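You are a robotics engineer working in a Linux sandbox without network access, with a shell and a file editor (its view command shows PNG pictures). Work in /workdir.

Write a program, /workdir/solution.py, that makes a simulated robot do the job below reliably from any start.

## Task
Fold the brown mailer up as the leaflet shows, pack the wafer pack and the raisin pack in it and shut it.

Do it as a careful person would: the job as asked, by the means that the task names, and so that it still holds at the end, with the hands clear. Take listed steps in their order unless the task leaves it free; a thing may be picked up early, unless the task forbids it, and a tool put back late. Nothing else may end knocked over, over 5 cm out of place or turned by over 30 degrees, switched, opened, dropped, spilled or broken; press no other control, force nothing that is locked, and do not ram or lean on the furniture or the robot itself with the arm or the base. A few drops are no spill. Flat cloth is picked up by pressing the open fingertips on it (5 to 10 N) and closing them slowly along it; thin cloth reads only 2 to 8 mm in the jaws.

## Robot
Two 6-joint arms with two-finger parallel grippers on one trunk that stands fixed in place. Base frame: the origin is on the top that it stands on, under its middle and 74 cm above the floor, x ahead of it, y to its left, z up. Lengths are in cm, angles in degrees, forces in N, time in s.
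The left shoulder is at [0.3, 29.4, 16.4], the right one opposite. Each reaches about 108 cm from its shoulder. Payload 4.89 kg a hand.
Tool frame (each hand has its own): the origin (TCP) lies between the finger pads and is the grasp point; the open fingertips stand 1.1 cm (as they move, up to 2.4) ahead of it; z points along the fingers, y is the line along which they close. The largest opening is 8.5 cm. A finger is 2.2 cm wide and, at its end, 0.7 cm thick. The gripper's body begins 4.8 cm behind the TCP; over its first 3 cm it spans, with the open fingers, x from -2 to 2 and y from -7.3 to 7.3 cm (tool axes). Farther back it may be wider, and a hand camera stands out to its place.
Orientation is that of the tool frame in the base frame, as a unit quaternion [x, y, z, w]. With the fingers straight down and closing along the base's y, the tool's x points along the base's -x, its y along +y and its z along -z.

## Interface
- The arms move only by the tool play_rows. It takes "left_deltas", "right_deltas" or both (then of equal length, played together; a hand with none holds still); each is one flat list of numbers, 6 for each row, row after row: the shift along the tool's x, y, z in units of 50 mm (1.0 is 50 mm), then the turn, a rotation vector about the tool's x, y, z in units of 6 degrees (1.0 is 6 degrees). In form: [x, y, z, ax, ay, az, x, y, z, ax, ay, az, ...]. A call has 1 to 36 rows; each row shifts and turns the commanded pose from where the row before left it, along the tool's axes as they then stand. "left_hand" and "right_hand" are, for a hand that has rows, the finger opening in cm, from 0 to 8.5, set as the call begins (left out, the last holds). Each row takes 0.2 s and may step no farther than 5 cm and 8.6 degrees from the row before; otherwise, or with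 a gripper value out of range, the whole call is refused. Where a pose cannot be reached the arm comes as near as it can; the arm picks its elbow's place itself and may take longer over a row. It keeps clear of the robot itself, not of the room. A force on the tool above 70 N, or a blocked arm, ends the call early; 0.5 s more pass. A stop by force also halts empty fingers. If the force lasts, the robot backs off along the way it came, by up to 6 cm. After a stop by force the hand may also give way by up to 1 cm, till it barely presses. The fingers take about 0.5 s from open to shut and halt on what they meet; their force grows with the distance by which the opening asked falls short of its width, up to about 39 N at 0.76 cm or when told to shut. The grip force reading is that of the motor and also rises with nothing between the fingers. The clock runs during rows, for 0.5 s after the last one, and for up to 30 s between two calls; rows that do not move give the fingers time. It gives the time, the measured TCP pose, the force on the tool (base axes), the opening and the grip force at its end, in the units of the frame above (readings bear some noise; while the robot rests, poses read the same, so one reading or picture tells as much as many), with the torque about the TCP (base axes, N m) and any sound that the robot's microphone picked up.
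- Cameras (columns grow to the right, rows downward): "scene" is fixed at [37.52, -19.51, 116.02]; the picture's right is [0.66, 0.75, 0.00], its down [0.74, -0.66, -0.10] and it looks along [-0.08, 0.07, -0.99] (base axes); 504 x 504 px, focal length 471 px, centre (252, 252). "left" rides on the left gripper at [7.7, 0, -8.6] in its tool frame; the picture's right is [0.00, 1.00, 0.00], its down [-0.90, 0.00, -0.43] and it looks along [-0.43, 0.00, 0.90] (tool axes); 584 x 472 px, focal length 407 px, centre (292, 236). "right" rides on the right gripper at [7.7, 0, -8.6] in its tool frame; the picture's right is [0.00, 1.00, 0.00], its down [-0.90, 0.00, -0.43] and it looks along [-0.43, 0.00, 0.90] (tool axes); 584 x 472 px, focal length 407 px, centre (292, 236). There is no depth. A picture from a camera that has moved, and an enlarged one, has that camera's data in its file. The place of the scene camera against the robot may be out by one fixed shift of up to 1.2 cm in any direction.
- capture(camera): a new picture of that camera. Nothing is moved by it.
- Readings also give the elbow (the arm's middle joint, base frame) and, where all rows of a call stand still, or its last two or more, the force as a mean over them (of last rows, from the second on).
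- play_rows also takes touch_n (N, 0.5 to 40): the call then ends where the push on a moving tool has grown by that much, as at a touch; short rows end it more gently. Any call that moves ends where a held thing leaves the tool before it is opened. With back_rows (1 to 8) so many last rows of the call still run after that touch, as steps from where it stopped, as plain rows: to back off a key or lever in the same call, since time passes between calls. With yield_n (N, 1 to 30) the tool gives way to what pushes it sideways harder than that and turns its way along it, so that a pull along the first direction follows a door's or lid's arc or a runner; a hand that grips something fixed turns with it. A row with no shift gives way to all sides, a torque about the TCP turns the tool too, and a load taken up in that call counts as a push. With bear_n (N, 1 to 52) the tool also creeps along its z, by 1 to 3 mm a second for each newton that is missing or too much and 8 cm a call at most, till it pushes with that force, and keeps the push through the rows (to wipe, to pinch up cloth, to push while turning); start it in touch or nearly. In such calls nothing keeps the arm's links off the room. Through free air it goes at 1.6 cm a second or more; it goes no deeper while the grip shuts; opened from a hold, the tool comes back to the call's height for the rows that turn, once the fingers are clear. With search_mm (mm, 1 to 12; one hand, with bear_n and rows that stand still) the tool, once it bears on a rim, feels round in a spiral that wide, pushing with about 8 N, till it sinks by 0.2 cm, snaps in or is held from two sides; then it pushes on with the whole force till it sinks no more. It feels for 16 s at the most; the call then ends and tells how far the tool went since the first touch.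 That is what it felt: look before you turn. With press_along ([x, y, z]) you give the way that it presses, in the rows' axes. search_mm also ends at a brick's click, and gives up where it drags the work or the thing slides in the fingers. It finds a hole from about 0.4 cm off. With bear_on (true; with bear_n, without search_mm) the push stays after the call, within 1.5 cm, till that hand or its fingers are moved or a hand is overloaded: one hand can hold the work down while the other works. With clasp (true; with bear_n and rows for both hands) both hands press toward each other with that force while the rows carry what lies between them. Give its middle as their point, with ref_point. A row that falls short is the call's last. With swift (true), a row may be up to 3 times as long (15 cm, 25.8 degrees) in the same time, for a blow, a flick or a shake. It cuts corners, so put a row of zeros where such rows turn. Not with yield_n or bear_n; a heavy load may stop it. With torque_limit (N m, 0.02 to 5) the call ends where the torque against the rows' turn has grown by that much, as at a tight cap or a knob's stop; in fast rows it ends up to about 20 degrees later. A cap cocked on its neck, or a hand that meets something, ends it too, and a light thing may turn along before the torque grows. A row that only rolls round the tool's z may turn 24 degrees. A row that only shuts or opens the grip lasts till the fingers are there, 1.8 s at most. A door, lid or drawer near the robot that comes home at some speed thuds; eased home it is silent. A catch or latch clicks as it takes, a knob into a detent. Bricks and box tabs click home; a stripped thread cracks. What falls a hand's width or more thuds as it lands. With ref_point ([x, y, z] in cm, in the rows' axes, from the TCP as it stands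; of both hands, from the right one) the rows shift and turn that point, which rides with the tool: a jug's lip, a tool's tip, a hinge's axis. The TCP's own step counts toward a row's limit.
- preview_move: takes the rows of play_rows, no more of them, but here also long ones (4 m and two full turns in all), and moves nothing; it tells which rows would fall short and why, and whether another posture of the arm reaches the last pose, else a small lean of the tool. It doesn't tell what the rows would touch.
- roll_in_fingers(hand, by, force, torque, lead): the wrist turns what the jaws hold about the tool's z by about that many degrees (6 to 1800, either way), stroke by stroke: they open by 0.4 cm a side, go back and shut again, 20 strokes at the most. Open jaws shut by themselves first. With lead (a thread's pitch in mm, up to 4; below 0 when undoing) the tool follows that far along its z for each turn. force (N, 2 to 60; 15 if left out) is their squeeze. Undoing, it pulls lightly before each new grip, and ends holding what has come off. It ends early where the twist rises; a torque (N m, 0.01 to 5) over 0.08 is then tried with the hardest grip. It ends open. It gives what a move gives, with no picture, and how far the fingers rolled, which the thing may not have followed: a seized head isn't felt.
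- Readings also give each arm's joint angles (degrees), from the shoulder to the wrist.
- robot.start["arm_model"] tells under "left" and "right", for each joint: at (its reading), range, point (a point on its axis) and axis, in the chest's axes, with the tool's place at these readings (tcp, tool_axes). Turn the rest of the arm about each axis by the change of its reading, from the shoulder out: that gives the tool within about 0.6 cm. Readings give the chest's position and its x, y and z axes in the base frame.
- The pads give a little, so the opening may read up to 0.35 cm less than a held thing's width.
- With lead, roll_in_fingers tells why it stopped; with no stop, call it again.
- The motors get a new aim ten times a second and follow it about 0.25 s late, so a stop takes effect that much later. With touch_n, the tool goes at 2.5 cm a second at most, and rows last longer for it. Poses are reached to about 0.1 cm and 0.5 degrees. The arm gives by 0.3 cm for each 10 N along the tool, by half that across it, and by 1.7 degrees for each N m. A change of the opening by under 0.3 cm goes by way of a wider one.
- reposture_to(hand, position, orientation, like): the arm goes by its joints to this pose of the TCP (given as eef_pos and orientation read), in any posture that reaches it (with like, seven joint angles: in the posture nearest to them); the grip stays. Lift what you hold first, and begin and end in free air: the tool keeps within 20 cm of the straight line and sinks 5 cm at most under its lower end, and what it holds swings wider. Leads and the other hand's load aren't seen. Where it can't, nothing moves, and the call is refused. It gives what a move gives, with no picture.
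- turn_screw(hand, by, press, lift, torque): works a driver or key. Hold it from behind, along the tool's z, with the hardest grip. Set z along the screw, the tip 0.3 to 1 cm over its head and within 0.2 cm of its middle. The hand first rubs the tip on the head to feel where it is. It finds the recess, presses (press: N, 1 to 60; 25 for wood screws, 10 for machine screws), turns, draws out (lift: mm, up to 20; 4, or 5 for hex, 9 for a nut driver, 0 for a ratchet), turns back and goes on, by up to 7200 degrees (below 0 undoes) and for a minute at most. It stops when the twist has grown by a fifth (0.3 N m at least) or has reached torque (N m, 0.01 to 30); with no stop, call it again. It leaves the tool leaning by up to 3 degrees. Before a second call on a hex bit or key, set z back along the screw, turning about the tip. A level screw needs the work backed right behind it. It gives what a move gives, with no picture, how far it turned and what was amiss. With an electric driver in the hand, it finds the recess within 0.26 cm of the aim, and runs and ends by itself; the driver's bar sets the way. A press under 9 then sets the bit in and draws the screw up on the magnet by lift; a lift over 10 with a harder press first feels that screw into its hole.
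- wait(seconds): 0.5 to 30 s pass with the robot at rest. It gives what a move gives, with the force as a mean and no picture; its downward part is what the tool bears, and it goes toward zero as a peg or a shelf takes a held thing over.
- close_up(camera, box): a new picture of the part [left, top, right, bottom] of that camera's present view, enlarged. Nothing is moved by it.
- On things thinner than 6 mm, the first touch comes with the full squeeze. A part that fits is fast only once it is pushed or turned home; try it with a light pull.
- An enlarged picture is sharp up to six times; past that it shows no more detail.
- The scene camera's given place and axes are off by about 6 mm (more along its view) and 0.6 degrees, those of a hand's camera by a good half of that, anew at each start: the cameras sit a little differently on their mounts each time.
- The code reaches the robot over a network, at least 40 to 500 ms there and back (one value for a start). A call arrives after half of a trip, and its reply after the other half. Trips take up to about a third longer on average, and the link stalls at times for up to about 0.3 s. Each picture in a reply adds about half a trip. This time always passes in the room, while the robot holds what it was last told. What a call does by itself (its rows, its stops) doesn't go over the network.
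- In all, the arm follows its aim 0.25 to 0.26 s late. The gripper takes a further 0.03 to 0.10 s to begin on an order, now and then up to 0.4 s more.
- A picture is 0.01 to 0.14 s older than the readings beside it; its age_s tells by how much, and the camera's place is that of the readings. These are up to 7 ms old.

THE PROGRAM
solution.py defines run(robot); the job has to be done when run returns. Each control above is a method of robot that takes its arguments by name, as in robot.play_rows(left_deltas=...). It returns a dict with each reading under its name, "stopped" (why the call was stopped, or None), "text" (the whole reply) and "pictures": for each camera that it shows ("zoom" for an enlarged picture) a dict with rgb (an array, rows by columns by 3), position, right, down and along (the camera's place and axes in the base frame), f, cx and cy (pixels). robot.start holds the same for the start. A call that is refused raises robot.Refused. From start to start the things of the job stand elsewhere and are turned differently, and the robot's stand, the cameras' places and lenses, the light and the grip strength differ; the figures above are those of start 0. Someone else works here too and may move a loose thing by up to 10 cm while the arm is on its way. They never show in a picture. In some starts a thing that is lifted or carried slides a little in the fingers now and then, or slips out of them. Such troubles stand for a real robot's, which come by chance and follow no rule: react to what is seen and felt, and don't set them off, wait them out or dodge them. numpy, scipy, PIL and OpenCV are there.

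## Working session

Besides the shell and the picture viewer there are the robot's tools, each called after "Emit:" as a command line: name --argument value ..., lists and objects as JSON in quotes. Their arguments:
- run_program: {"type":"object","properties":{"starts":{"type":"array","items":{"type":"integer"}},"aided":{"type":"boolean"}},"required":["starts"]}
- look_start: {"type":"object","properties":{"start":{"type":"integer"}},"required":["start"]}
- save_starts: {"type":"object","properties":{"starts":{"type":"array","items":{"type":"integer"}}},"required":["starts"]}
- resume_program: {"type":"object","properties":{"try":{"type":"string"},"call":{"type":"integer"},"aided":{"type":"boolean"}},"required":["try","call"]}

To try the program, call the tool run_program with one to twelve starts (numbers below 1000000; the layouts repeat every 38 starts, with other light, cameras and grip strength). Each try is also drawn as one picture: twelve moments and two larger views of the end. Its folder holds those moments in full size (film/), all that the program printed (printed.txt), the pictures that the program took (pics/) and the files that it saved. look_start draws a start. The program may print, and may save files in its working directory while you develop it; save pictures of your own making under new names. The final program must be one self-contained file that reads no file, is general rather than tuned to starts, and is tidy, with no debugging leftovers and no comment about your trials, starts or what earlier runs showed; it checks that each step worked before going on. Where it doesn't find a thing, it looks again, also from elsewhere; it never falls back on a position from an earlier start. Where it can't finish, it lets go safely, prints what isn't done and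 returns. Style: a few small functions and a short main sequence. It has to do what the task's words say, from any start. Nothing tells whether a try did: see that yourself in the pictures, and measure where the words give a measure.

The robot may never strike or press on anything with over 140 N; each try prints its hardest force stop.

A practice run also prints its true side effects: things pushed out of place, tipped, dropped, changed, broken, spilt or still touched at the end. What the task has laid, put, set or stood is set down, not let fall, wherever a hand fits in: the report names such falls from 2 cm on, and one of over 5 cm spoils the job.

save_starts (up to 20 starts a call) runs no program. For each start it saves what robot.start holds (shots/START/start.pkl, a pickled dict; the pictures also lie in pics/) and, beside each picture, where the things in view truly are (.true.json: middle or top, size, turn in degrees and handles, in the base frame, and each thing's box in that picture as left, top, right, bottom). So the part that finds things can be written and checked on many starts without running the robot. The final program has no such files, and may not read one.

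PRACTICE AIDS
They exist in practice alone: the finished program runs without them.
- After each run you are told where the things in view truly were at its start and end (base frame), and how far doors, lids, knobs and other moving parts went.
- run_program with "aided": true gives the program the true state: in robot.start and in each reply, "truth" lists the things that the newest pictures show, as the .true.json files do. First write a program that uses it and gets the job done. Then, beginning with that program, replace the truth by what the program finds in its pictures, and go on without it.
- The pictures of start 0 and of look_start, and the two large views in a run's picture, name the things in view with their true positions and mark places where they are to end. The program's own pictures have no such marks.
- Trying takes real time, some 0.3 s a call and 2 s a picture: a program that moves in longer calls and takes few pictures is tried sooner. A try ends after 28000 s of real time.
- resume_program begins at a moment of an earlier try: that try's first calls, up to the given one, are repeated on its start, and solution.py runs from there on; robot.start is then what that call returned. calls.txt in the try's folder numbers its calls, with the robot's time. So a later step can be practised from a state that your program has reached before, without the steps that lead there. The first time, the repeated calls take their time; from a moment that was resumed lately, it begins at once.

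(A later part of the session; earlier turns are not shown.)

View /tmp/a.png

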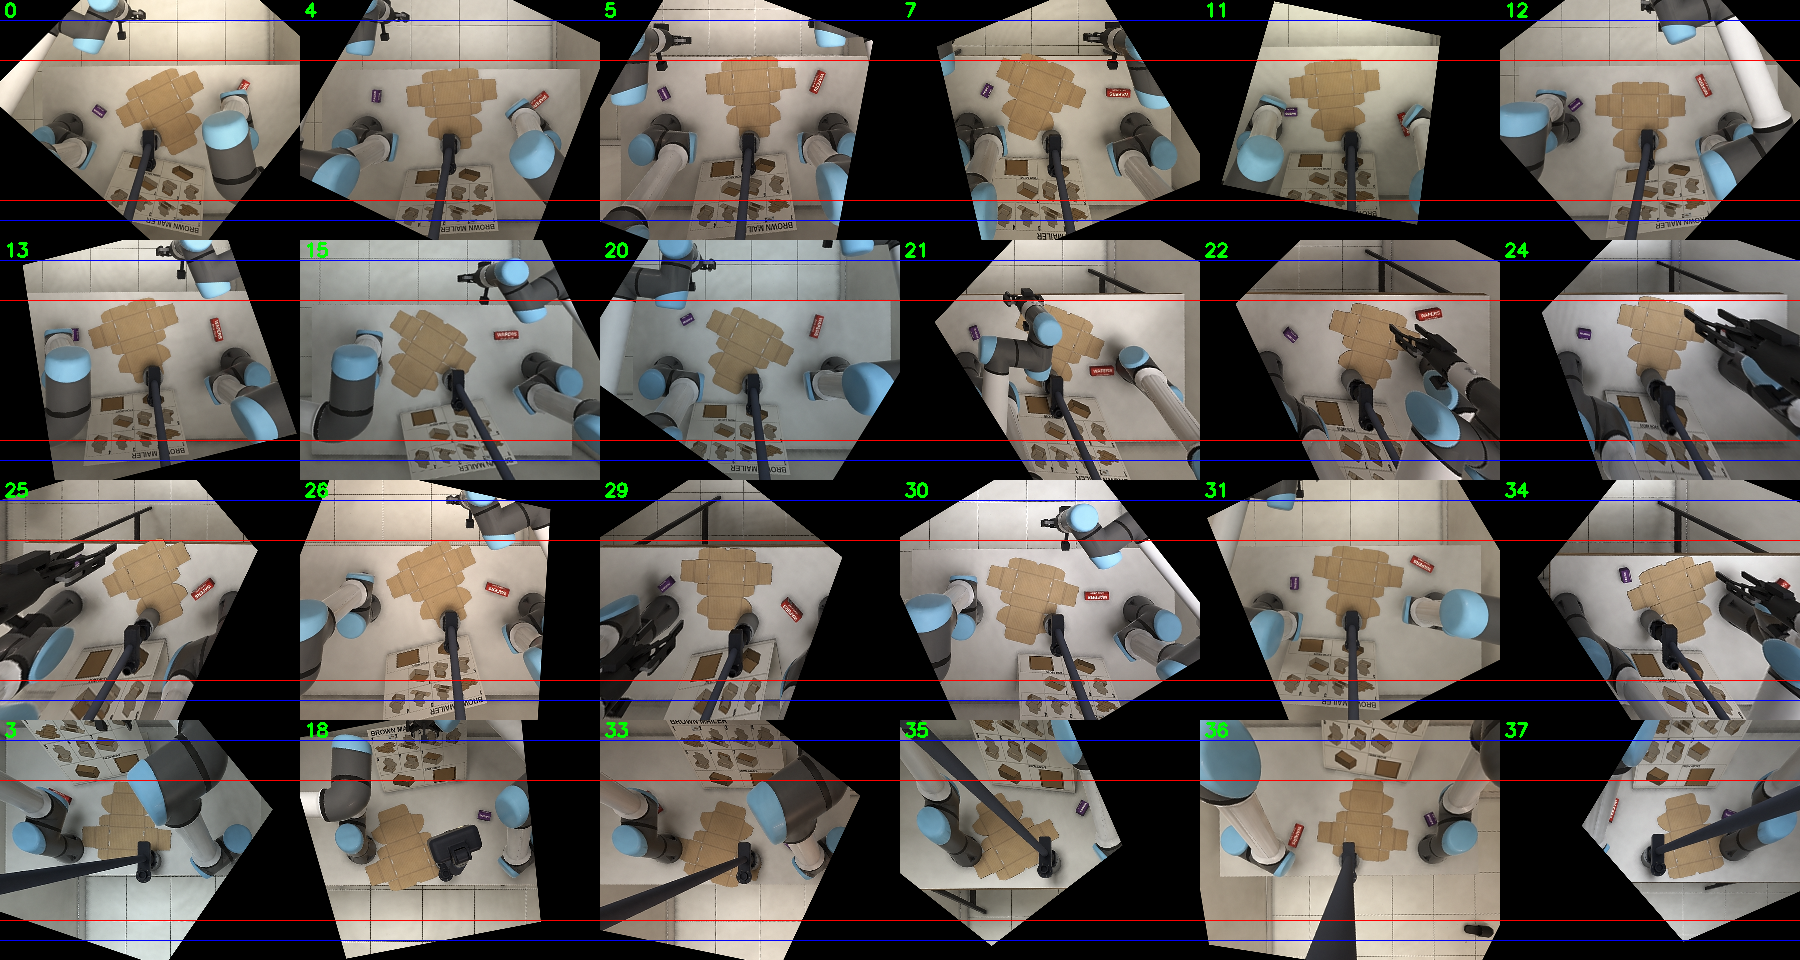

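```bash
cd /workdir && wc -l dev/prog.py && sed -n 1,420p dev/prog.py
```

```text
1111 dev/prog.py
"""Folds a roll-end mailer, puts the wafer pack and the raisin pack in it and shuts it.

Lengths are in cm, angles in degrees, and poses are 4x4 matrices. The mailer's frame lies on the
table under the middle of its floor, with X along the floor's long side and Y toward the lid.
Each step is written for a hand that works at +X; the other hand gets a mirrored frame.
"""
import itertools
import re

import cv2
import numpy as np
from scipy.spatial.transform import Rotation


class Failure(Exception):
    """A step did not work."""


def check(ok, trouble):
    if not ok:
        raise Failure(trouble)


# ---------------------------------------------------------------- poses

inv = np.linalg.inv
FLIP_X, FLIP_Y = np.diag([-1.0, 1, 1, 1]), np.diag([1.0, -1, 1, 1])


def polar(angle):
    return np.array([np.cos(np.radians(angle)), np.sin(np.radians(angle))])


def move(x=0, y=0, z=0):
    return np.array([[1.0, 0, 0, x], [0, 1, 0, y], [0, 0, 1, z], [0, 0, 0, 1]])


def turn(i, j, angle):
    pose, (c, s) = np.eye(4), polar(angle)
    pose[i, i], pose[i, j], pose[j, i], pose[j, j] = c, -s, s, c
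    return pose


def rx(angle):
    return turn(1, 2, angle)


def ry(angle):
    return turn(2, 0, angle)


def rz(angle):
    return turn(0, 1, angle)


def flat(x, y, yaw):
    return move(x, y) @ rz(yaw)


def unflat(pose):
    return np.array([pose[0, 3], pose[1, 3], np.degrees(np.arctan2(pose[1, 0], pose[0, 0]))])


def wrap(angle, period=360):
    return (angle + period / 2) % period - period / 2


def proper(pose):
    """The gripper is symmetric about its xz plane, so a mirrored pose has a real twin."""
    return pose @ FLIP_Y if np.linalg.det(pose) < 0 else pose


def raised(pose, height):
    return move(z=max(0, height - pose[2, 3])) @ pose


def step(a, b):
    """Shift and rotation vector from a to b, in a's axes."""
    change = inv(a) @ b
    return change[:3, 3], Rotation.from_matrix(change[:3, :3]).as_rotvec(degrees=True)


def between(a, b, share):
    shift, spin = step(a, b)
    change = move(*shift * share)
    change[:3, :3] = Rotation.from_rotvec(spin * share, degrees=True).as_matrix()
    return a @ change


def line(start, goals, cm, deg):
    """The poses from start through the goals, in steps of at most that size."""
    path = [start]
    for goal in map(proper, goals):
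        last = path[-1]
        shift, spin = step(last, goal)
        count = max(1, int(np.ceil(max(np.linalg.norm(shift) / cm, np.linalg.norm(spin) / deg))))
        path += [between(last, goal, (k + 1) / count) for k in range(count)]
    return path[1:]


def slide(*places, count=6):
    """Frames on the table through places given as (x, y, yaw)."""
    return [flat(*p) for a, b in zip(places, places[1:]) for p in np.linspace(a, b, count + 1)[1:]]


def down(camera, toward=0, lean=0):
    """Fingers down, the camera at one azimuth and the wrist leaning toward another."""
    return rz(toward) @ ry(lean) @ rz(camera - toward) @ rx(180)


def tips(point, attitude, opening=0, finger=0):
    """The pose that puts one fingertip (finger = 1 or -1), or the middle between both, at a point."""
    ahead = 5.7 * np.sqrt(1 - (opening / 11.4 - 0.106) ** 2) - 3.29
    return move(*point) @ attitude @ move(0, -finger * opening / 2, -ahead)


# ---------------------------------------------------------------- the arms

BASE = np.array([6, 42, 16.4])
FLANGE = rz(180) @ rx(-90)
LIMITS = np.array([[-168, -93, 4, -64, -168, -173], [168, 110, 162, 271, 168, 173]])
CAPSULES = [  # link, from, to, radius
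    (0, (0, 0, -14), (0, 0, 2), 6), (1, (0, 10, 0), (0, -2, 0), 6), (1, (0, 0, 0), (0, 0, 40), 5),
    (2, (0, -14, 0), (0, -2, 0), 5.5), (2, (0, 0, 1), (0, 0, 39), 3.8), (3, (0, 2, 0), (0, -12, 0), 4),
    (3, (-1, -12.7, 0), (11, -12.7, 0), 4), (5, (0, 0, -26.2), (0, 0, -14.2), 4),
    (5, (0, 0, -14), (0, 0, -8), 3.75), (5, (0, -4.3, -6.3), (0, 4.3, -6.3), 2.2),
    (5, (8, 0, -9.6), (8, 0, -9.7), 2), (5, (0, 0, -5), (0, 0, 0), 2), (5, (-3.7, 0, -9.6), (-3.6, 0, -9.6), 1)]
BALLS = np.array([(link, radius, *p, 1) for link, a, b, radius in CAPSULES
                  for p in np.linspace(a, b, int(np.linalg.norm(np.subtract(a, b)) / 2) + 2)])
LINK = BALLS[:, 0].astype(int)
ASIDE = np.array([move(*place) @ down(90) for place in ((34, 36, 36), (38, 30, 58), (34, 48, 58), (25, 53, 58), (30, 18, 58), (18, 12, 62))])
LOW, HIGH = 14, 29  # the tool travels over the flat blank, or over the raised lid
POST = np.array([(0, 0, z, 5 if z <= 10 else 2) for z in range(0, 100, 2)], float)


def links(q):
    """The frames of the left arm's links; the right arm is its mirror image."""
    joints = [move(*BASE) @ rz(-q[0]), move(y=-13.8) @ ry(q[1]), move(0, 13.1, 42.5) @ ry(q[2]),
              move(z=39.2) @ ry(-q[3]), move(10, -12.7) @ rx(q[4]), move(y=-24.2) @ ry(q[5]) @ FLANGE]
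    return np.array(list(itertools.accumulate(joints, np.matmul)))


def solve(pose):
    """The left arm's joint angles for a pose, elbow up, or None."""
    wrist = pose[:3, 3] - 24.2 * pose[:3, 2] - BASE
    radius = np.sqrt(max(wrist[0] ** 2 + wrist[1] ** 2 - 13.4 ** 2, 0))
    pan = wrap(np.degrees(np.arctan2(-13.4, radius) - np.arctan2(wrist[1], wrist[0])))
    tool = rz(pan) @ pose
    bend = np.degrees(np.arccos(np.clip(-tool[1, 2], -1, 1)))
    pitch = np.degrees(np.arctan2(-tool[0, 2], -tool[2, 2]))
    roll = rx(-bend) @ ry(-pitch) @ tool @ FLANGE.T
    u, v = np.array([radius, wrist[2]]) - 10 * polar(-pitch)
    cosine = (u * u + v * v - 42.5 ** 2 - 39.2 ** 2) / (2 * 42.5 * 39.2)
    if radius == 0 or abs(cosine) > 1:
        return None
    elbow = np.degrees(np.arccos(cosine))
    shoulder = np.degrees(np.arctan2(u, v) - np.arctan2(39.2 * polar(elbow)[1], 42.5 + 39.2 * cosine))
    return np.array([pan, shoulder, elbow, (shoulder + elbow - pitch + 76) % 360 - 76, bend,
                     np.degrees(np.arctan2(roll[0, 2], roll[0, 0]))])


def gap(a, b):
    """The least distance between two sets of balls."""
    return (np.linalg.norm(a[:, None, :3] - b[None, :, :3], axis=2) - a[:, None, 3] - b[None, :, 3]).min(initial=99)


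class Cell:
    """The robot, its last readings and what its arms have to keep clear of."""

    def __init__(self, robot):
        self.robot, self.reading = robot, robot.start
        self.hands = Hand(self, "left", np.eye(4)), Hand(self, "right", FLIP_Y)
        self.hands[0].other, self.hands[1].other = self.hands[::-1]
        self.leaflet_feet = [34.5, -6.5]
        self.widths = [62, 62]
        self.box = np.empty((0, 4))
        self.height = LOW

    def wait(self, seconds):
        self.reading = self.robot.wait(seconds=seconds)

    def look(self, camera):
        """A new picture, sorted into colours, with the arms blanked out."""
        picture = dict(self.robot.capture(camera=camera)["pictures"][camera])
        arms = [hand.balls(hand.joints)[(LINK < 5) | (hand.name != camera)] for hand in self.hands]
        return sort_colours(picture, np.vstack(arms))


class Hand:
    def __init__(self, cell, name, side):
        self.cell, self.name, self.side, self.other = cell, name, side, None
        self.aim, self.clicks = self.pose, 0

    @property
    def pose(self):
        pose = move(*self.cell.reading[self.name + "_eef_pos"])
        pose[:3, :3] = Rotation.from_quat(self.cell.reading[self.name + "_orientation"]).as_matrix()
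        return pose

    @property
    def force(self):
        return np.array(self.cell.reading[self.name + "_contact_force"])

    @property
    def opening(self):
        return self.cell.reading[self.name + "_opening"]

    @property
    def joints(self):
        return self.solve(self.pose)

    def facing(self, mailer):
        """The mailer's frame with +X toward this hand."""
        return mailer if mailer[1, 0] * self.side[1, 1] > 0 else mailer @ FLIP_X

    def solve(self, pose):
        return solve(proper(self.side @ pose))

    def balls(self, q):
        centres = np.einsum("nij,nj->ni", self.side @ links(q)[LINK], BALLS[:, 2:])
        return np.c_[centres[:, :3], BALLS[:, 1]]

    def clearances(self, pose, other):
        """The spare room to the joint limits, the arm itself, the post, the other arm, leaflet, walls, table and box."""
        q = self.solve(pose)
        if q is None:
            return np.full(9, -99.0)
        arm = self.balls(q)
        x, y, z, radius = arm[LINK > 1].T
        slopes = [(0.5 * z - np.sign(foot) * (x - foot)) / 1.12 for foot in self.cell.leaflet_feet]
        leaflet = np.max([np.min(slopes, axis=0), z - 27, abs(y) - np.where(x > 20, 44, 34)], axis=0)
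        return np.array([min((q - LIMITS[0]).min(), (LIMITS[1] - q).min()), gap(arm[LINK >= 3], arm[LINK <= 1]) - 4.2,
                         gap(arm, POST) - 2, gap(arm, other) - 4.5, (leaflet - radius).min() + 0.5,
                         (np.where(y > 0, *self.cell.widths) - abs(y) - radius).min(), (arm[LINK == 3] @ (0, 0, 1, -1)).min() - 3,
                         gap(arm[LINK < 5], self.cell.box) - 1, gap(arm[LINK == 5], self.cell.box) - 2])

    def room(self, path, other=None, hopeless=-9):
        """The least clearance along a path, with the other hand at a given pose or where it is. The tool may be in the box."""
        q, least = self.other.joints if other is None else self.other.solve(other), 2
        if q is None:
            return -99
        arm = self.other.balls(q)
        for pose in path[::-1]:
            least = min(least, self.clearances(pose, arm)[:-1].min())
            if least <= hopeless:
                return least
        return least if np.all(np.abs(np.diff([self.solve(pose)[5] for pose in path])) < 170) else -99

    def route(self, start, goal, height):
        """A clear path by the joints that keeps the tool at or above a height. Detours grow from both ends till they meet."""
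        def poses(a, b, spacing):
            return (raised(proper(self.side @ links(q)[-1]), height)
                    for q in np.linspace(a, b, int(np.abs(a - b).max() / spacing) + 2))

        def clear(a, b):
            return all((self.clearances(pose, other) >= need).all() for pose in poses(b, a, 4))
        other, random = self.other.balls(self.other.joints), np.random.default_rng(0)
        check(self.room([goal]) > -3 and self.solve(start) is not None, f"a pose is out of the {self.name} arm's reach")
        need = np.min([np.full(9, 0.5), self.clearances(start, other), self.clearances(goal, other)], axis=0) - 0.3
        trees = [[self.solve(start)]], [[self.solve(goal)]]
        for attempt in range(1500):
            own, others = trees[attempt % 2], trees[1 - attempt % 2]
            branch = own[random.integers(len(own)) * (attempt > 60)]
            branch = branch + [branch[-1] + random.normal(size=6) * (15, 15, 15, 15, 6, 6) * (attempt > 0)]
            if clear(*branch[-2:]):
                own.append(branch)
                rest = min(others, key=lambda other: np.abs(other[-1] - branch[-1]).max() + 15 * len(other))
                if clear(branch[-1], rest[-1]):
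                    postures = (branch + rest[::-1])[::-1 if attempt % 2 else 1]
                    return thinned([pose for a, b in zip(postures, postures[1:]) for pose in poses(a, b, 2)])
        raise Failure(f"no clear way for the {self.name} arm")

    def play(self, path, opening=None, **options):
        """Plays one row for each pose and returns the last reply."""
        if opening is not None:
            options[self.name + "_hand"] = float(opening)
        while path:
            path = line(self.aim, path, 4.9, 8.5)
            poses = [self.aim] + path[:36]
            rows = np.ravel([np.r_[shift / 5, spin / 6] for shift, spin in map(step, poses, poses[1:])])
            reply = self.cell.reading = self.cell.robot.play_rows(**{self.name + "_deltas": rows.tolist()}, **options)
            text, self.aim, path = reply["text"], poses[-1], path[36:]
            self.clicks += text.count("click")
            if reply["stopped"] and "as much as was asked" in text:
                way = self.aim[:3, 3] - poses[0][:3, 3]
                self.aim = between(poses[0], self.aim, (self.pose - poses[0])[:3, 3] @ way / (way @ way))
                break
            if reply["stopped"] or "bear_n" in options or "out of reach" in text:
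                self.aim = self.pose
            check("out of reach" not in text, f"the {self.name} arm fell short of a pose")
            if reply["stopped"]:
                check("left the tool" in text, f"the {self.name} arm was stopped: {reply['stopped']}")
                path = poses[int(re.search(r"stopped in row (\d+)", text)[1]):] + path
        return reply

    def go(self, *goals, cm=4, deg=7, still=0, **options):
        return self.play(line(self.aim, goals, cm, deg) + [goals[-1]] * still, **options)

    def grip(self, opening):
        return self.play([self.aim] * 3, opening)

    def back_off(self, opening, distance=7):
        """Opens the jaws and draws them back along the fingers."""
        self.grip(opening)
        self.go(self.pose @ move(z=-distance))

    def travel(self, goal, opening=None, height=None):
        """Up, across by the joints and down to the goal."""
        height = height or self.cell.height
        start, end = raised(self.aim, height), raised(proper(goal), height)
        self.play([start] + self.route(start, end, height) + [end], opening)
        self.aim = self.pose
        self.go(goal)

    def rest(self):
        self.travel(self.side @ move(30, 25, 28) @ down(90))

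    def make_way(self, other_path=()):
        """Goes high and aside, to where the other hand has most room for that path."""
        poses = [(self.side @ pose,) for pose in ASIDE]
        pose, = best(poses, lambda pose: min(self.room([pose]), self.other.room(other_path, pose)), "the arms are in each other's way")
        if np.abs(self.aim - proper(pose)).max() > 0.5:
            self.travel(pose)

    def press(self, newtons):
        """Presses down and keeps the push while the other hand works."""
        self.go(move(z=-0.7) @ self.aim, cm=0.12)
        self.play([self.aim] * 5, bear_n=newtons, bear_on=True, press_along=(-self.aim[2, :3]).tolist())
        check(self.force[2] > newtons / 2, "nothing lay under the holding hand")

    def holding(self, mailer):
        """A function that gives the mailer's frame as this hand gives way with it."""
        start = self.pose
        return lambda: move(*(self.pose - start)[:2, 3]) @ mailer


def thinned(path):
    """Drops the poses that a row of full length can step over."""
    kept = path[:1]
    for pose, following in zip(path[1:], path[2:]):
        shift, spin = step(kept[-1], following)
        if np.linalg.norm(shift) > 4.9 or np.linalg.norm(spin) > 8.5:
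            kept.append(pose)
    return kept[1:] + path[-1:]


def best(options, room, trouble):
    """The option with the most room; of equal ones, the first."""
    scored = []
    for option in options:
        scored.append((room(*option), option))
        if scored[-1][0] >= 2:
            break
    score, option = max(scored, key=lambda pair: pair[0])
    check(score > -0.5, trouble)
    return option


# ---------------------------------------------------------------- seeing

HALF_BLANK = [(9, -11.87), (11.7, -11.5), (14.05, -10.05), (14.05, -5.85), (15.63, -5.78), (16.3, -5.35), (22.5, -5.1),
              (22.5, 5.1), (16.3, 5.35), (15.63, 5.78), (14.1, 5.85), (14.1, 10.05), (11.7, 11.5), (8.22, 12),
              (9.5, 12.55), (10.9, 13.4), (12.3, 14.8), (13.65, 16.7), (13.65, 20.2), (8.45, 22.2), (7.95, 22.89),
              (7.95, 27), (6.4, 28.55)]
BLANK = np.array([(x, y, 0.25) for x, y in HALF_BLANK + [(-x, y) for x, y in HALF_BLANK[::-1]]])
PACKS = {"wafer": (11.5, 4.0), "raisin": (6.2, 4.2)}


def placed(pose, points):
    return points @ pose[:3, :3].T + pose[:3, 3]


def project(picture, points):
    rays = points - picture["position"]
    scale = picture["f"] / np.maximum(rays @ picture["along"], 1)
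    return np.stack([picture["cx"] - 0.5 + scale * (rays @ picture["right"]),
                     picture["cy"] - 0.5 + scale * (rays @ picture["down"])], axis=-1)


def unproject(picture, rows, columns, z):
    rays = (picture["along"] * picture["f"] + np.outer(columns + 0.5 - picture["cx"], picture["right"])
            + np.outer(rows + 0.5 - picture["cy"], picture["down"]))
    return (picture["position"] + rays * (z - picture["position"][2]) / rays[:, 2:])[:, :2]


def sort_colours(picture, arms):
    """Adds a mask for each pack, and a map with 1 on card, -1 on the bare table and 0 where neither shows."""
    logs = np.log(cv2.GaussianBlur(picture["rgb"].astype(np.float32), (0, 0), 0.7) + 8)
    palest = logs.min(axis=2) >= np.percentile(logs.min(axis=2), 80)
    r, g, b = np.moveaxis(logs - np.median(logs[palest], axis=0), 2, 0)
    free = np.ones(r.shape, np.uint8)
    for *centre, radius in arms:
        depth = (centre - picture["position"]) @ picture["along"]
        if depth > radius:
            at = project(picture, np.array(centre)).astype(int).tolist()
            cv2.circle(free, at, int(picture["f"] * (radius + 1) / depth), 0, -1)
    card = (r - b > 0.19) & (r - g > 0.2 * (r - b)) & (r - g < 0.65 * (r - b)) & (g > -1.6)
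    table = (abs(r - b) <= 0.19) & (abs(r - g) < 0.15) & (g > -0.9)
    return dict(picture, card=(card.astype(np.float32) - table) * free,
                wafer=(r - g > 0.45) & (r - b > 0.4) & (r - g > 0.72 * (r - b)) & (r > -1.8),
                raisin=(r - g > 0.2) & (b - g > 0.3) & (b > -1.8))


def match(picture, panels, x, y, yaw, z=0):
    """The share of card less the share of bare table under the blank's outline, and their sum in pixels."""
    mask = np.zeros(picture["card"].shape, np.uint8)
    for panel in panels:
        corners = project(picture, placed(move(z=z) @ flat(x, y, yaw), panel))
        cv2.fillPoly(mask, [np.round(corners * 16).astype(np.int32)], 1, shift=4)
    under = picture["card"][mask > 0]
    return under.sum() / max(np.abs(under).sum(), 1), under.sum()


def climb(score, start, steps):
    """Pattern search for the highest score."""
    point, top = np.array(start, float), score(*start)
    for size in (1, 0.4, 0.15, 0.06):
        for _ in range(12):
            tried = [point + size * np.multiply(signs, steps) for signs in itertools.product((0, 1, -1), repeat=len(steps))
                     if 0 < np.count_nonzero(signs) < 3]
```

```bash
cd /workdir && sed -n 420,800p dev/prog.py
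```

```text
                     if 0 < np.count_nonzero(signs) < 3]
            value, near = max(((score(*p), p) for p in tried), key=lambda pair: pair[0])
            if value <= top:
                break
            point, top = near, value
    return point


def search_blank(pictures):
    """The blank's rough place, as (x, y, yaw), anywhere on the table."""
    grid = np.stack(np.meshgrid(np.arange(-50.0, 80), np.arange(-80.0, 80), [0.25]), axis=-1)[:, :, 0]
    ground = np.clip(sum(cv2.remap(p["card"], project(p, grid).astype(np.float32), None, cv2.INTER_NEAREST)
                         for p in pictures), -1, 1)
    found = []
    for yaw in range(-180, 180, 4):
        shape = cv2.fillPoly(np.zeros((61, 61), np.float32), [np.round(placed(rz(yaw), BLANK)[:, :2] + 30).astype(np.int32)], 1)
        _, score, _, (x, y) = cv2.minMaxLoc(cv2.matchTemplate(ground, shape, cv2.TM_CCORR))
        found.append((score, (x - 20, y - 50, yaw)))
    return max(found)[1]


def view(hand, x, y, cameras, height=33):
    """A picture of that spot of the table from the hand's camera, or None where the arm can't get there."""
    poses = [(move(x, y) @ down(camera, toward, lean) @ move(7, 0, -height),)
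             for toward, lean in ((0, 0), (0, 15), (-90, 20), (90, 20), (0, 30), (-45, 35), (45, 35)) for camera in cameras]
    try:
        hand.travel(*best(poses, lambda pose: hand.room([pose]), "no view"), 8.5)
    except Failure:
        return None
    return hand.cell.look(hand.name)


def panels(front=0, flap=0):
    """The blank's outline, in three parts, with the front wall and the tuck flap at these angles."""
    y = BLANK[:, 1]
    return [BLANK[(y >= -5.85) & (y <= 22.89)], placed(move(y=-5.65) @ rx(-front) @ move(y=5.65), BLANK[y <= -5.85]),
            placed(move(y=22.89) @ rx(flap) @ move(y=-22.89), BLANK[y >= 22.89])]


def fit(picture, shape, place):
    """The (x, y, yaw, z) near a place at which the shape covers most card."""
    return climb(lambda *p: match(picture, shape, *p)[1], (*place, 0)[:4], (1, 1, 2, 1))


def measure_blank(hand, place, shape):
    """The blank's place from two opposite views, in which the camera's own errors cancel, or None."""
    hand.other.make_way()
    fits = []
    for camera in np.array([90, -90]) * hand.side[1, 1]:
        picture = view(hand, *(flat(*place) @ move(y=5))[:2, 3], [camera])
        found = picture and fit(picture, shape, place)
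        if not picture or match(picture, shape, *found)[0] < 0.92:
            return None
        fits.append(found[:3])
    return np.mean(fits, axis=0) if np.ptp(fits, axis=0).max() < 2.5 else None


def find_blank(cell, shape, place=None):
    """The blank's frame, looked for first where it is expected."""
    for attempt in range(5):
        if place is None:
            for hand in cell.hands:
                hand.rest()
            pictures = [cell.look(camera) for camera in ("scene", "left", "right")]
            pictures.append(attempt and view(cell.hands[attempt % 2], 18, 0, (90, -90), 45))
            place = search_blank([picture for picture in pictures if picture])
        place = measure_blank(cell.hands[(attempt + int(place[1] > 0)) % 2], place, shape)
        if place is not None:
            return flat(*place)
    raise Failure("the blank was not found")


def spot_pack(picture, name, z=0.9):
    """The pack's frame in a picture and whether all of it shows, or None."""
    rows, columns = np.nonzero(cv2.morphologyEx(picture[name].astype(np.uint8), cv2.MORPH_OPEN, np.ones((2, 2)), anchor=(0, 0)))
    points = unproject(picture, rows - 0.5, columns - 0.5, z)
    points = points[(abs(points - (20, 0)) < (45, 80)).all(axis=1)]
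    if len(points) < 12:
        return None
    points = points[np.linalg.norm(points - np.median(points, axis=0), axis=1) < PACKS[name][0] * 0.8]
    if len(points) < 12:
        return None
    centre, size, yaw = cv2.minAreaRect(points.astype(np.float32))
    excess = np.sort(size)[::-1] - PACKS[name]
    return flat(*centre, yaw + 90 * (size[0] < size[1])), bool((excess > -0.5).all() and (excess < 1.8).all())


def find_pack(cell, name):
    """The pack's frame; the hands' cameras look wherever the scene camera's picture is not enough."""
    seen = spot_pack(cell.look("scene"), name)
    spots = [(x, y * sign) for x, y in ((14, 28), (22, 46), (24, 0), (0, 24)) for sign in (1, -1)]
    for attempt in range(12):
        if seen and seen[1]:
            return seen[0]
        x, y = seen[0][:2, 3] if seen else spots[attempt % len(spots)]
        hand = cell.hands[(attempt // 2 + (y < 0)) % 2 if seen else int(y < 0)]
        hand.other.make_way()
        picture = view(hand, x, y, np.roll([-90, 180, 90], attempt if seen else 0) * hand.side[1, 1])
        seen = spot_pack(picture, name) if picture else seen
    raise Failure(f"the {name} pack was not found")


# ---------------------------------------------------------------- moving the packs

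def grasps(name, boxed):
    """Tool poses in the pack's frame, each with the width between the jaws. Those for the box are square and lean less."""
    length, width = PACKS[name]
    sides = [(0, width), (180, width)] * (name == "wafer" or not boxed) + [(90, length), (-90, length)] * (name == "raisin")
    leans = (0, 15, 30, -15, 42, 55) if not boxed else (0, 15, 30, -12) if name == "wafer" else (0, 8, -8)
    skews = [(0, 0)] if boxed else itertools.product((0, 20, -20, 38, -38), (0, 3.5, -3.5) if name == "wafer" else (0,))
    for (twist, along), lean, (camera, span) in itertools.product(skews, leans, sides):
        yield tips((along, 0, 0.45 + 1.1 * abs(polar(lean)[1])), down(camera + twist, camera + twist + 180, lean), span), span


def plan_carry(cell, name, pack, goals, boxed):
    """A hand, its grasp, the jaws' span and the pack's frames on the way to one of the goals, or None.

    A goal is the pack's final yaw and the places that it passes.
    """
    x, y, yaw = unflat(pack)
    ways = [[move(z=3) @ frame for frame in slide((x, y, yaw), *[(*place, yaw + spin) for place in places], count=5)]
            for final, *places in goals for spin in sorted((final - yaw) % 180 - np.array([0, 180]), key=abs)]
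    for need, (grasp, span), hand in itertools.product((0.7, -0.5), grasps(name, boxed), cell.hands[::1 if y > 0 else -1]):
        start = [raised(pack @ grasp @ move(z=-11), LOW), pack @ grasp]
        asides = [pose for pose in hand.other.side @ ASIDE if hand.room(start, pose, need) > need]
        for way, aside in itertools.product(ways, asides):
            if hand.room(start + [frame @ grasp for frame in way] + [move(z=-3) @ way[-1] @ grasp], aside, need) > need:
                return hand, grasp, span, way
    return None


def pick(name, pack, hand, grasp, span, way):
    """Looks at the pack from close by and takes it. Returns whether it is held, and its frame where that is known."""
    hand.other.make_way([pack @ grasp @ move(z=-11), pack @ grasp] + [frame @ grasp for frame in way])
    hand.travel(pack @ grasp @ move(z=-11), 8.5)
    seen = spot_pack(hand.cell.look(hand.name), name)
    if not seen or not seen[1]:
        hand.make_way()
        return False, None
    x, y, spin = unflat(seen[0]) - unflat(pack)
    pack = flat(*unflat(pack) + (x, y, wrap(spin, 180)))
    if np.hypot(x, y) > 3.5 or abs(wrap(spin, 180)) > 12 or hand.room([pack @ grasp]) < -0.8:
        return False, pack
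    hand.go(pack @ grasp @ move(z=-3))
    if not hand.go(pack @ grasp, cm=0.5, touch_n=5)["stopped"]:
        hand.grip(span - 0.7)
        if hand.opening > span - 0.5:
            return True, None
    hand.back_off(8.5, 11)
    return False, pack


def carry(hand, span, poses, goal):
    """Lifts the pack, moves it through the poses and sets it down at the goal, unless it is lost on the way."""
    hand.go(move(z=3) @ hand.aim, *poses, cm=3, deg=6)
    if hand.opening > span - 0.5:
        hand.go(move(z=1) @ goal, cm=2)
        hand.go(move(z=-0.4) @ goal, cm=0.25, touch_n=3)
    return hand.opening > span - 0.5


def lay(hand, grasp, span, way):
    """Sets the held pack on the table at the end of its way."""
    kept = carry(hand, span, [frame @ grasp for frame in way], move(z=-3) @ way[-1] @ grasp)
    hand.back_off(8.5)
    hand.make_way()
    return kept


def move_pack(cell, name, goals, deliver=lay):
    """Takes the pack to one of goals(side); where no one grasp will do, it is first laid in the open. Returns the hand."""
    pack = None
    for _ in range(9):
        pack = find_pack(cell, name) if pack is None else pack
        side = np.sign(pack[1, 3])
        cell.widths = np.maximum(cell.widths, np.array([1, -1]) * pack[1, 3] + 8)
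        direct = plan_carry(cell, name, pack, goals(side), deliver is not lay)
        plan = direct or plan_carry(cell, name, pack, [(unflat(pack)[2] + spin, (27, 27 * side)) for spin in (0, 45, -45, 90)], False)
        check(plan, f"there is no way to take the {name} pack")
        held, pack = pick(name, pack, *plan)
        if held and (deliver if direct else lay)(*plan) and direct:
            return plan[0]
    raise Failure(f"the {name} pack could not be moved")


def park(cell, name):
    """Sets the pack down beside the working area, if it can be, turned so that it is easily taken again."""
    easy = 90 * (name == "raisin")
    move_pack(cell, name, lambda side: [(easy + spin, *[(27, 30 * side)] * via, (28, 45.5 * side))
                                        for spin in (0, 30, -30, 60, -60, 90) for via in (0, 1)])


def in_the_way(name, pack, frames):
    """Whether the blank, at any of these frames, comes near the pack."""
    length, width = PACKS[name]
    rim = placed(pack, np.array([(x * length, y * width, 0) for x in np.linspace(-0.5, 0.5, 5) for y in (-0.5, 0.5)]))
    outline = BLANK[:, :2].astype(np.float32)
    return any(cv2.pointPolygonTest(outline, point, True) > -3
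               for frame in frames for point in placed(inv(frame), rim)[:, :2].tolist())


# ---------------------------------------------------------------- lifting flaps

HINGE = np.array([0, 0.2])


class Flap:
    """A flat panel beyond a crease. The crease's frame has its x along the panel; camera is 1 or -1."""

    def __init__(self, crease, length, camera):
        self.crease, self.length, self.camera = crease, length, camera

    def at(self, point, lean=6, opening=5, tip=1):
        """Jaws across the crease, with the outer fingertip (1), the inner one (-1) or their middle (0) at (x, z)."""
        return self.crease @ tips((point[0], 0, point[1]), down(90 * self.camera, 0, lean), opening, tip * self.camera)

    def under(self, angle, hinge=HINGE):
        """The outer pad under the panel's edge, with the panel at that angle."""
        return self.at(hinge + 0.15 * polar(angle - 90) + self.length * polar(angle) - 2.2 * polar(max(angle, 85)), 5)

    def pinch(self, angle=90):
        return self.at(HINGE + (self.length - 2.6) * polar(angle), 90 - angle, 0.3, 0)


def land(hand, flap, height):
    """Sets the outer fingertip on the table just beyond the flap's edge and returns its (x, z)."""
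    x = flap.length + 0.5
    hand.travel(flap.at((x, 1.2)), 5, height)
    for _ in range(5):
        hand.go(flap.at((x, 0.7)))
        if not hand.go(flap.at((x, -0.3)), cm=0.12, touch_n=3)["stopped"]:
            return x, 0.02
        z = (hand.pose - flap.at((x, 0)))[2, 3]
        if z < 0.18:
            return x, z - 0.06
        hand.go(flap.at((x, 0.7)))
        x += 0.4
    raise Failure("no edge was felt")


def scoop(hand, flap, height=LOW):
    """Presses a pad against the flap's edge, lifts it so, and gets the pad under it. Moves the crease to where it is felt."""
    outward, stiffness, wanted = flap.crease[:3, 0], 21, 16
    for _ in range(3):
        x, z = land(hand, flap, height)
        hand.go(flap.at((x, z)))
        hand.go(flap.at((x - 1.8, z)), cm=0.15, touch_n=8)
        x, height, push = outward @ (hand.aim - flap.at((0, 0)))[:3, 3], 1, 0
        for _ in range(5):
            x -= min(0.5, (wanted + 1 - push) / stiffness)
            hand.go(flap.at((x, z)), cm=0.2, still=2)
            push = hand.force @ outward
            if push > wanted - 1.5 or (hand.pose - flap.at((x, z)))[2, 3] > 0.26:
                break
        if push < wanted - 1.5:
            continue
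        give = push / stiffness
        flap.crease = flap.crease @ move(x + give - flap.length)

        def arc(angle, beyond):
            return flap.at((0, z + 0.18) + (flap.length + beyond) * polar(angle) + 0.12 * polar(angle - 90))
        hand.play([arc(a, -np.interp(a, (0, 10, 30, 68), (give, give + 0.12, give + 0.12, 0.7 * give)))
                   for a in (*range(2, 20, 3), *range(20, 69, 6))])
        lifted = np.linalg.norm(hand.force) > 3
        hand.go(arc(66, 0.8), arc(45, 1.3), arc(20, 1.1), *[flap.under(25)] * int(lifted), cm=1.5)
        if lifted:
            return
    raise Failure("a flap could not be lifted")


def take(hand, flap):
    """Raises the flap on the pad under it and pinches it upright."""
    hand.go(*[flap.under(angle) for angle in (37, 50, 62, 74, 85, 62)], flap.pinch(), cm=1.3)
    hand.grip(0)
    check(hand.opening > 0.1, "the jaws missed a flap")


def hold_pose(x, y, camera, lean):
    """Both open fingertips on the flat card."""
    return tips((x, y, 0.3 + 1.1 * polar(lean)[1]), down(camera, camera, lean), 8.5)


def hold(hand, mailer, pose, opening=8.5):
    hand.travel(move(z=0.5) @ mailer @ pose, opening)
    hand.press(40)
    return hand.holding(mailer)


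# ---------------------------------------------------------------- bringing the blank to its place

def plan_drag(near, mailer, places):
    """How to pinch the blank and drag it through the places: the room for it, the hold, the flap and the blank's frames."""
    far, side = near.other, near.side
    mirrored = side @ mailer @ (FLIP_X if side[1, 1] < 0 else np.eye(4))
    frames = [side @ frame for frame in [mirrored] + slide(unflat(mirrored), *places)]
    if mailer[0, 1] > 0:
        holds = [hold_pose(x, y, camera, lean) for y in (10, 15, 4) for x in (0, 5, -5) for camera in (-90, 0, 180) for lean in (20, 35)]
        flaps = [Flap(frames[0] @ flat(x, 22.89, 90), 5.66, camera) for x in (0, -3, 3) for camera in (1, -1)]
    else:
        holds = [hold_pose(x, y, 180, lean) for x in (-4, -7) for y in (6, 2, -2) for lean in (20, 32)]
        flaps = [Flap(frames[0] @ flat(x, -5.65, -90), 6.22, 1) for x in (6, 3)]
    dragging = {flap: near.room(drag_path(flap, frames), far.side @ ASIDE[0]) for flap in flaps}

    def room(pose, flap):
        return min(dragging[flap], far.room([frames[0] @ pose], side @ ASIDE[0]),
                   near.room([flap.at((flap.length + 0.5, 0)), flap.pinch()], frames[0] @ pose))
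    return (*best(itertools.product(holds, flaps), room, "no way to take hold of the blank"), frames)


def drag_path(flap, frames):
    """The tuck flap stays upright, so that the wrist passes between post and arm; the front wall leans as it likes to."""
    return [frame @ inv(frames[0]) @ flap.pinch(90 if len(frames) > 7 else 54) for frame in frames]


def nudge(cell, mailer):
    """Draws the blank toward the middle of the table with two fingertips."""
    spot = mailer @ move(y=14 if mailer[0, 1] > 0 else -2)
    way = np.array([18 if mailer[0, 1] > 0 else 26, np.clip(spot[1, 3], -12, 12)]) - spot[:2, 3]
    poses = [spot @ hold_pose(0, 0, camera, lean) for lean in (0, 20) for camera in (0, 180, -90, 90)]
    hand, pose = best(itertools.product(cell.hands, poses), lambda hand, pose: hand.room(
        [pose, move(*1.5 * way) @ pose], hand.other.side @ ASIDE[0]), "the blank is out of reach")
    hand.other.make_way()
    hand.travel(move(z=0.5) @ pose, 8.5)
    hand.press(15)
    hand.go(move(*1.5 * way) @ hand.aim, cm=1)


def drag_blank(cell, near, shape, mailer, places, packs):
    """Clears the packs from its way, pinches the blank by one end and drags it through the places."""
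    far = near.other
    for attempt in range(5):
        mailer = find_blank(cell, shape, unflat(mailer)) if attempt else mailer
        before = fit(cell.look("scene"), shape, unflat(mailer))
        for name in [name for name in packs if in_the_way(name, packs[name], swept(near, mailer, places))]:
            park(cell, name)
            del packs[name]
        try:
            pose, flap, frames = plan_drag(near, mailer, places)
        except Failure:
            nudge(cell, mailer)
            continue
        near.make_way()
        hold(far, frames[0], pose)
        if attempt > 2 or (abs(fit(cell.look("scene"), shape, before) - before)[:3] < (1.2, 1.2, 3)).all():
            break
    else:
        raise Failure("the blank could not be brought within reach")
    drawn = flap.crease
    scoop(near, flap)
    take(near, flap)
    frames[0] = flap.crease @ inv(drawn) @ frames[0]
    path = drag_path(flap, frames)
    near.go(path[0], cm=1, deg=5)
    far.make_way()
    near.go(*path, cm=1.5, deg=4)
    near.back_off(4, 5)
    return unflat(near.side @ flat(*places[-1]) @ (FLIP_X if near.side[1, 1] < 0 else np.eye(4)))


def swept(near, mailer, places):
    """The blank's frames on its way through the places and on to where its second side is folded."""
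    x, y, yaw = unflat(mailer)
    start = (x, y, yaw) if near.side[1, 1] > 0 else (x, -y, wrap(180 - yaw))
    return [near.side @ frame for frame in slide(start, *places) + [flat(27, -6, 90)]]


def fetch(cell):
    """Brings the blank beside the post, lid to the rear and front wall half raised.

    Returns the hand on that side, the blank's frame, and whether the tuck flap is still flat.
    """
    mailer = find_blank(cell, panels())
    packs = {name: find_pack(cell, name) for name in PACKS}
    backwards = int(mailer[0, 1] > 0)
    # The table stands in a corner: the leaflet is beyond the lid, and the room is open at the blank's +X.
    near = cell.hands[backwards]
    reach = placed(mailer, BLANK)[:, 0]
    cell.leaflet_feet, cell.widths[backwards] = [max(34.5, reach.max() - 2) if backwards else min(-6.5, reach.min() + 1)], 95
    if backwards:
        place = drag_blank(cell, near, panels(), mailer, [(8, 1, -50), (9.5, -6, 0), (13, 2, 45), (19, 19, 88)], packs)
        mailer = find_blank(cell, panels(flap=50), place)
```

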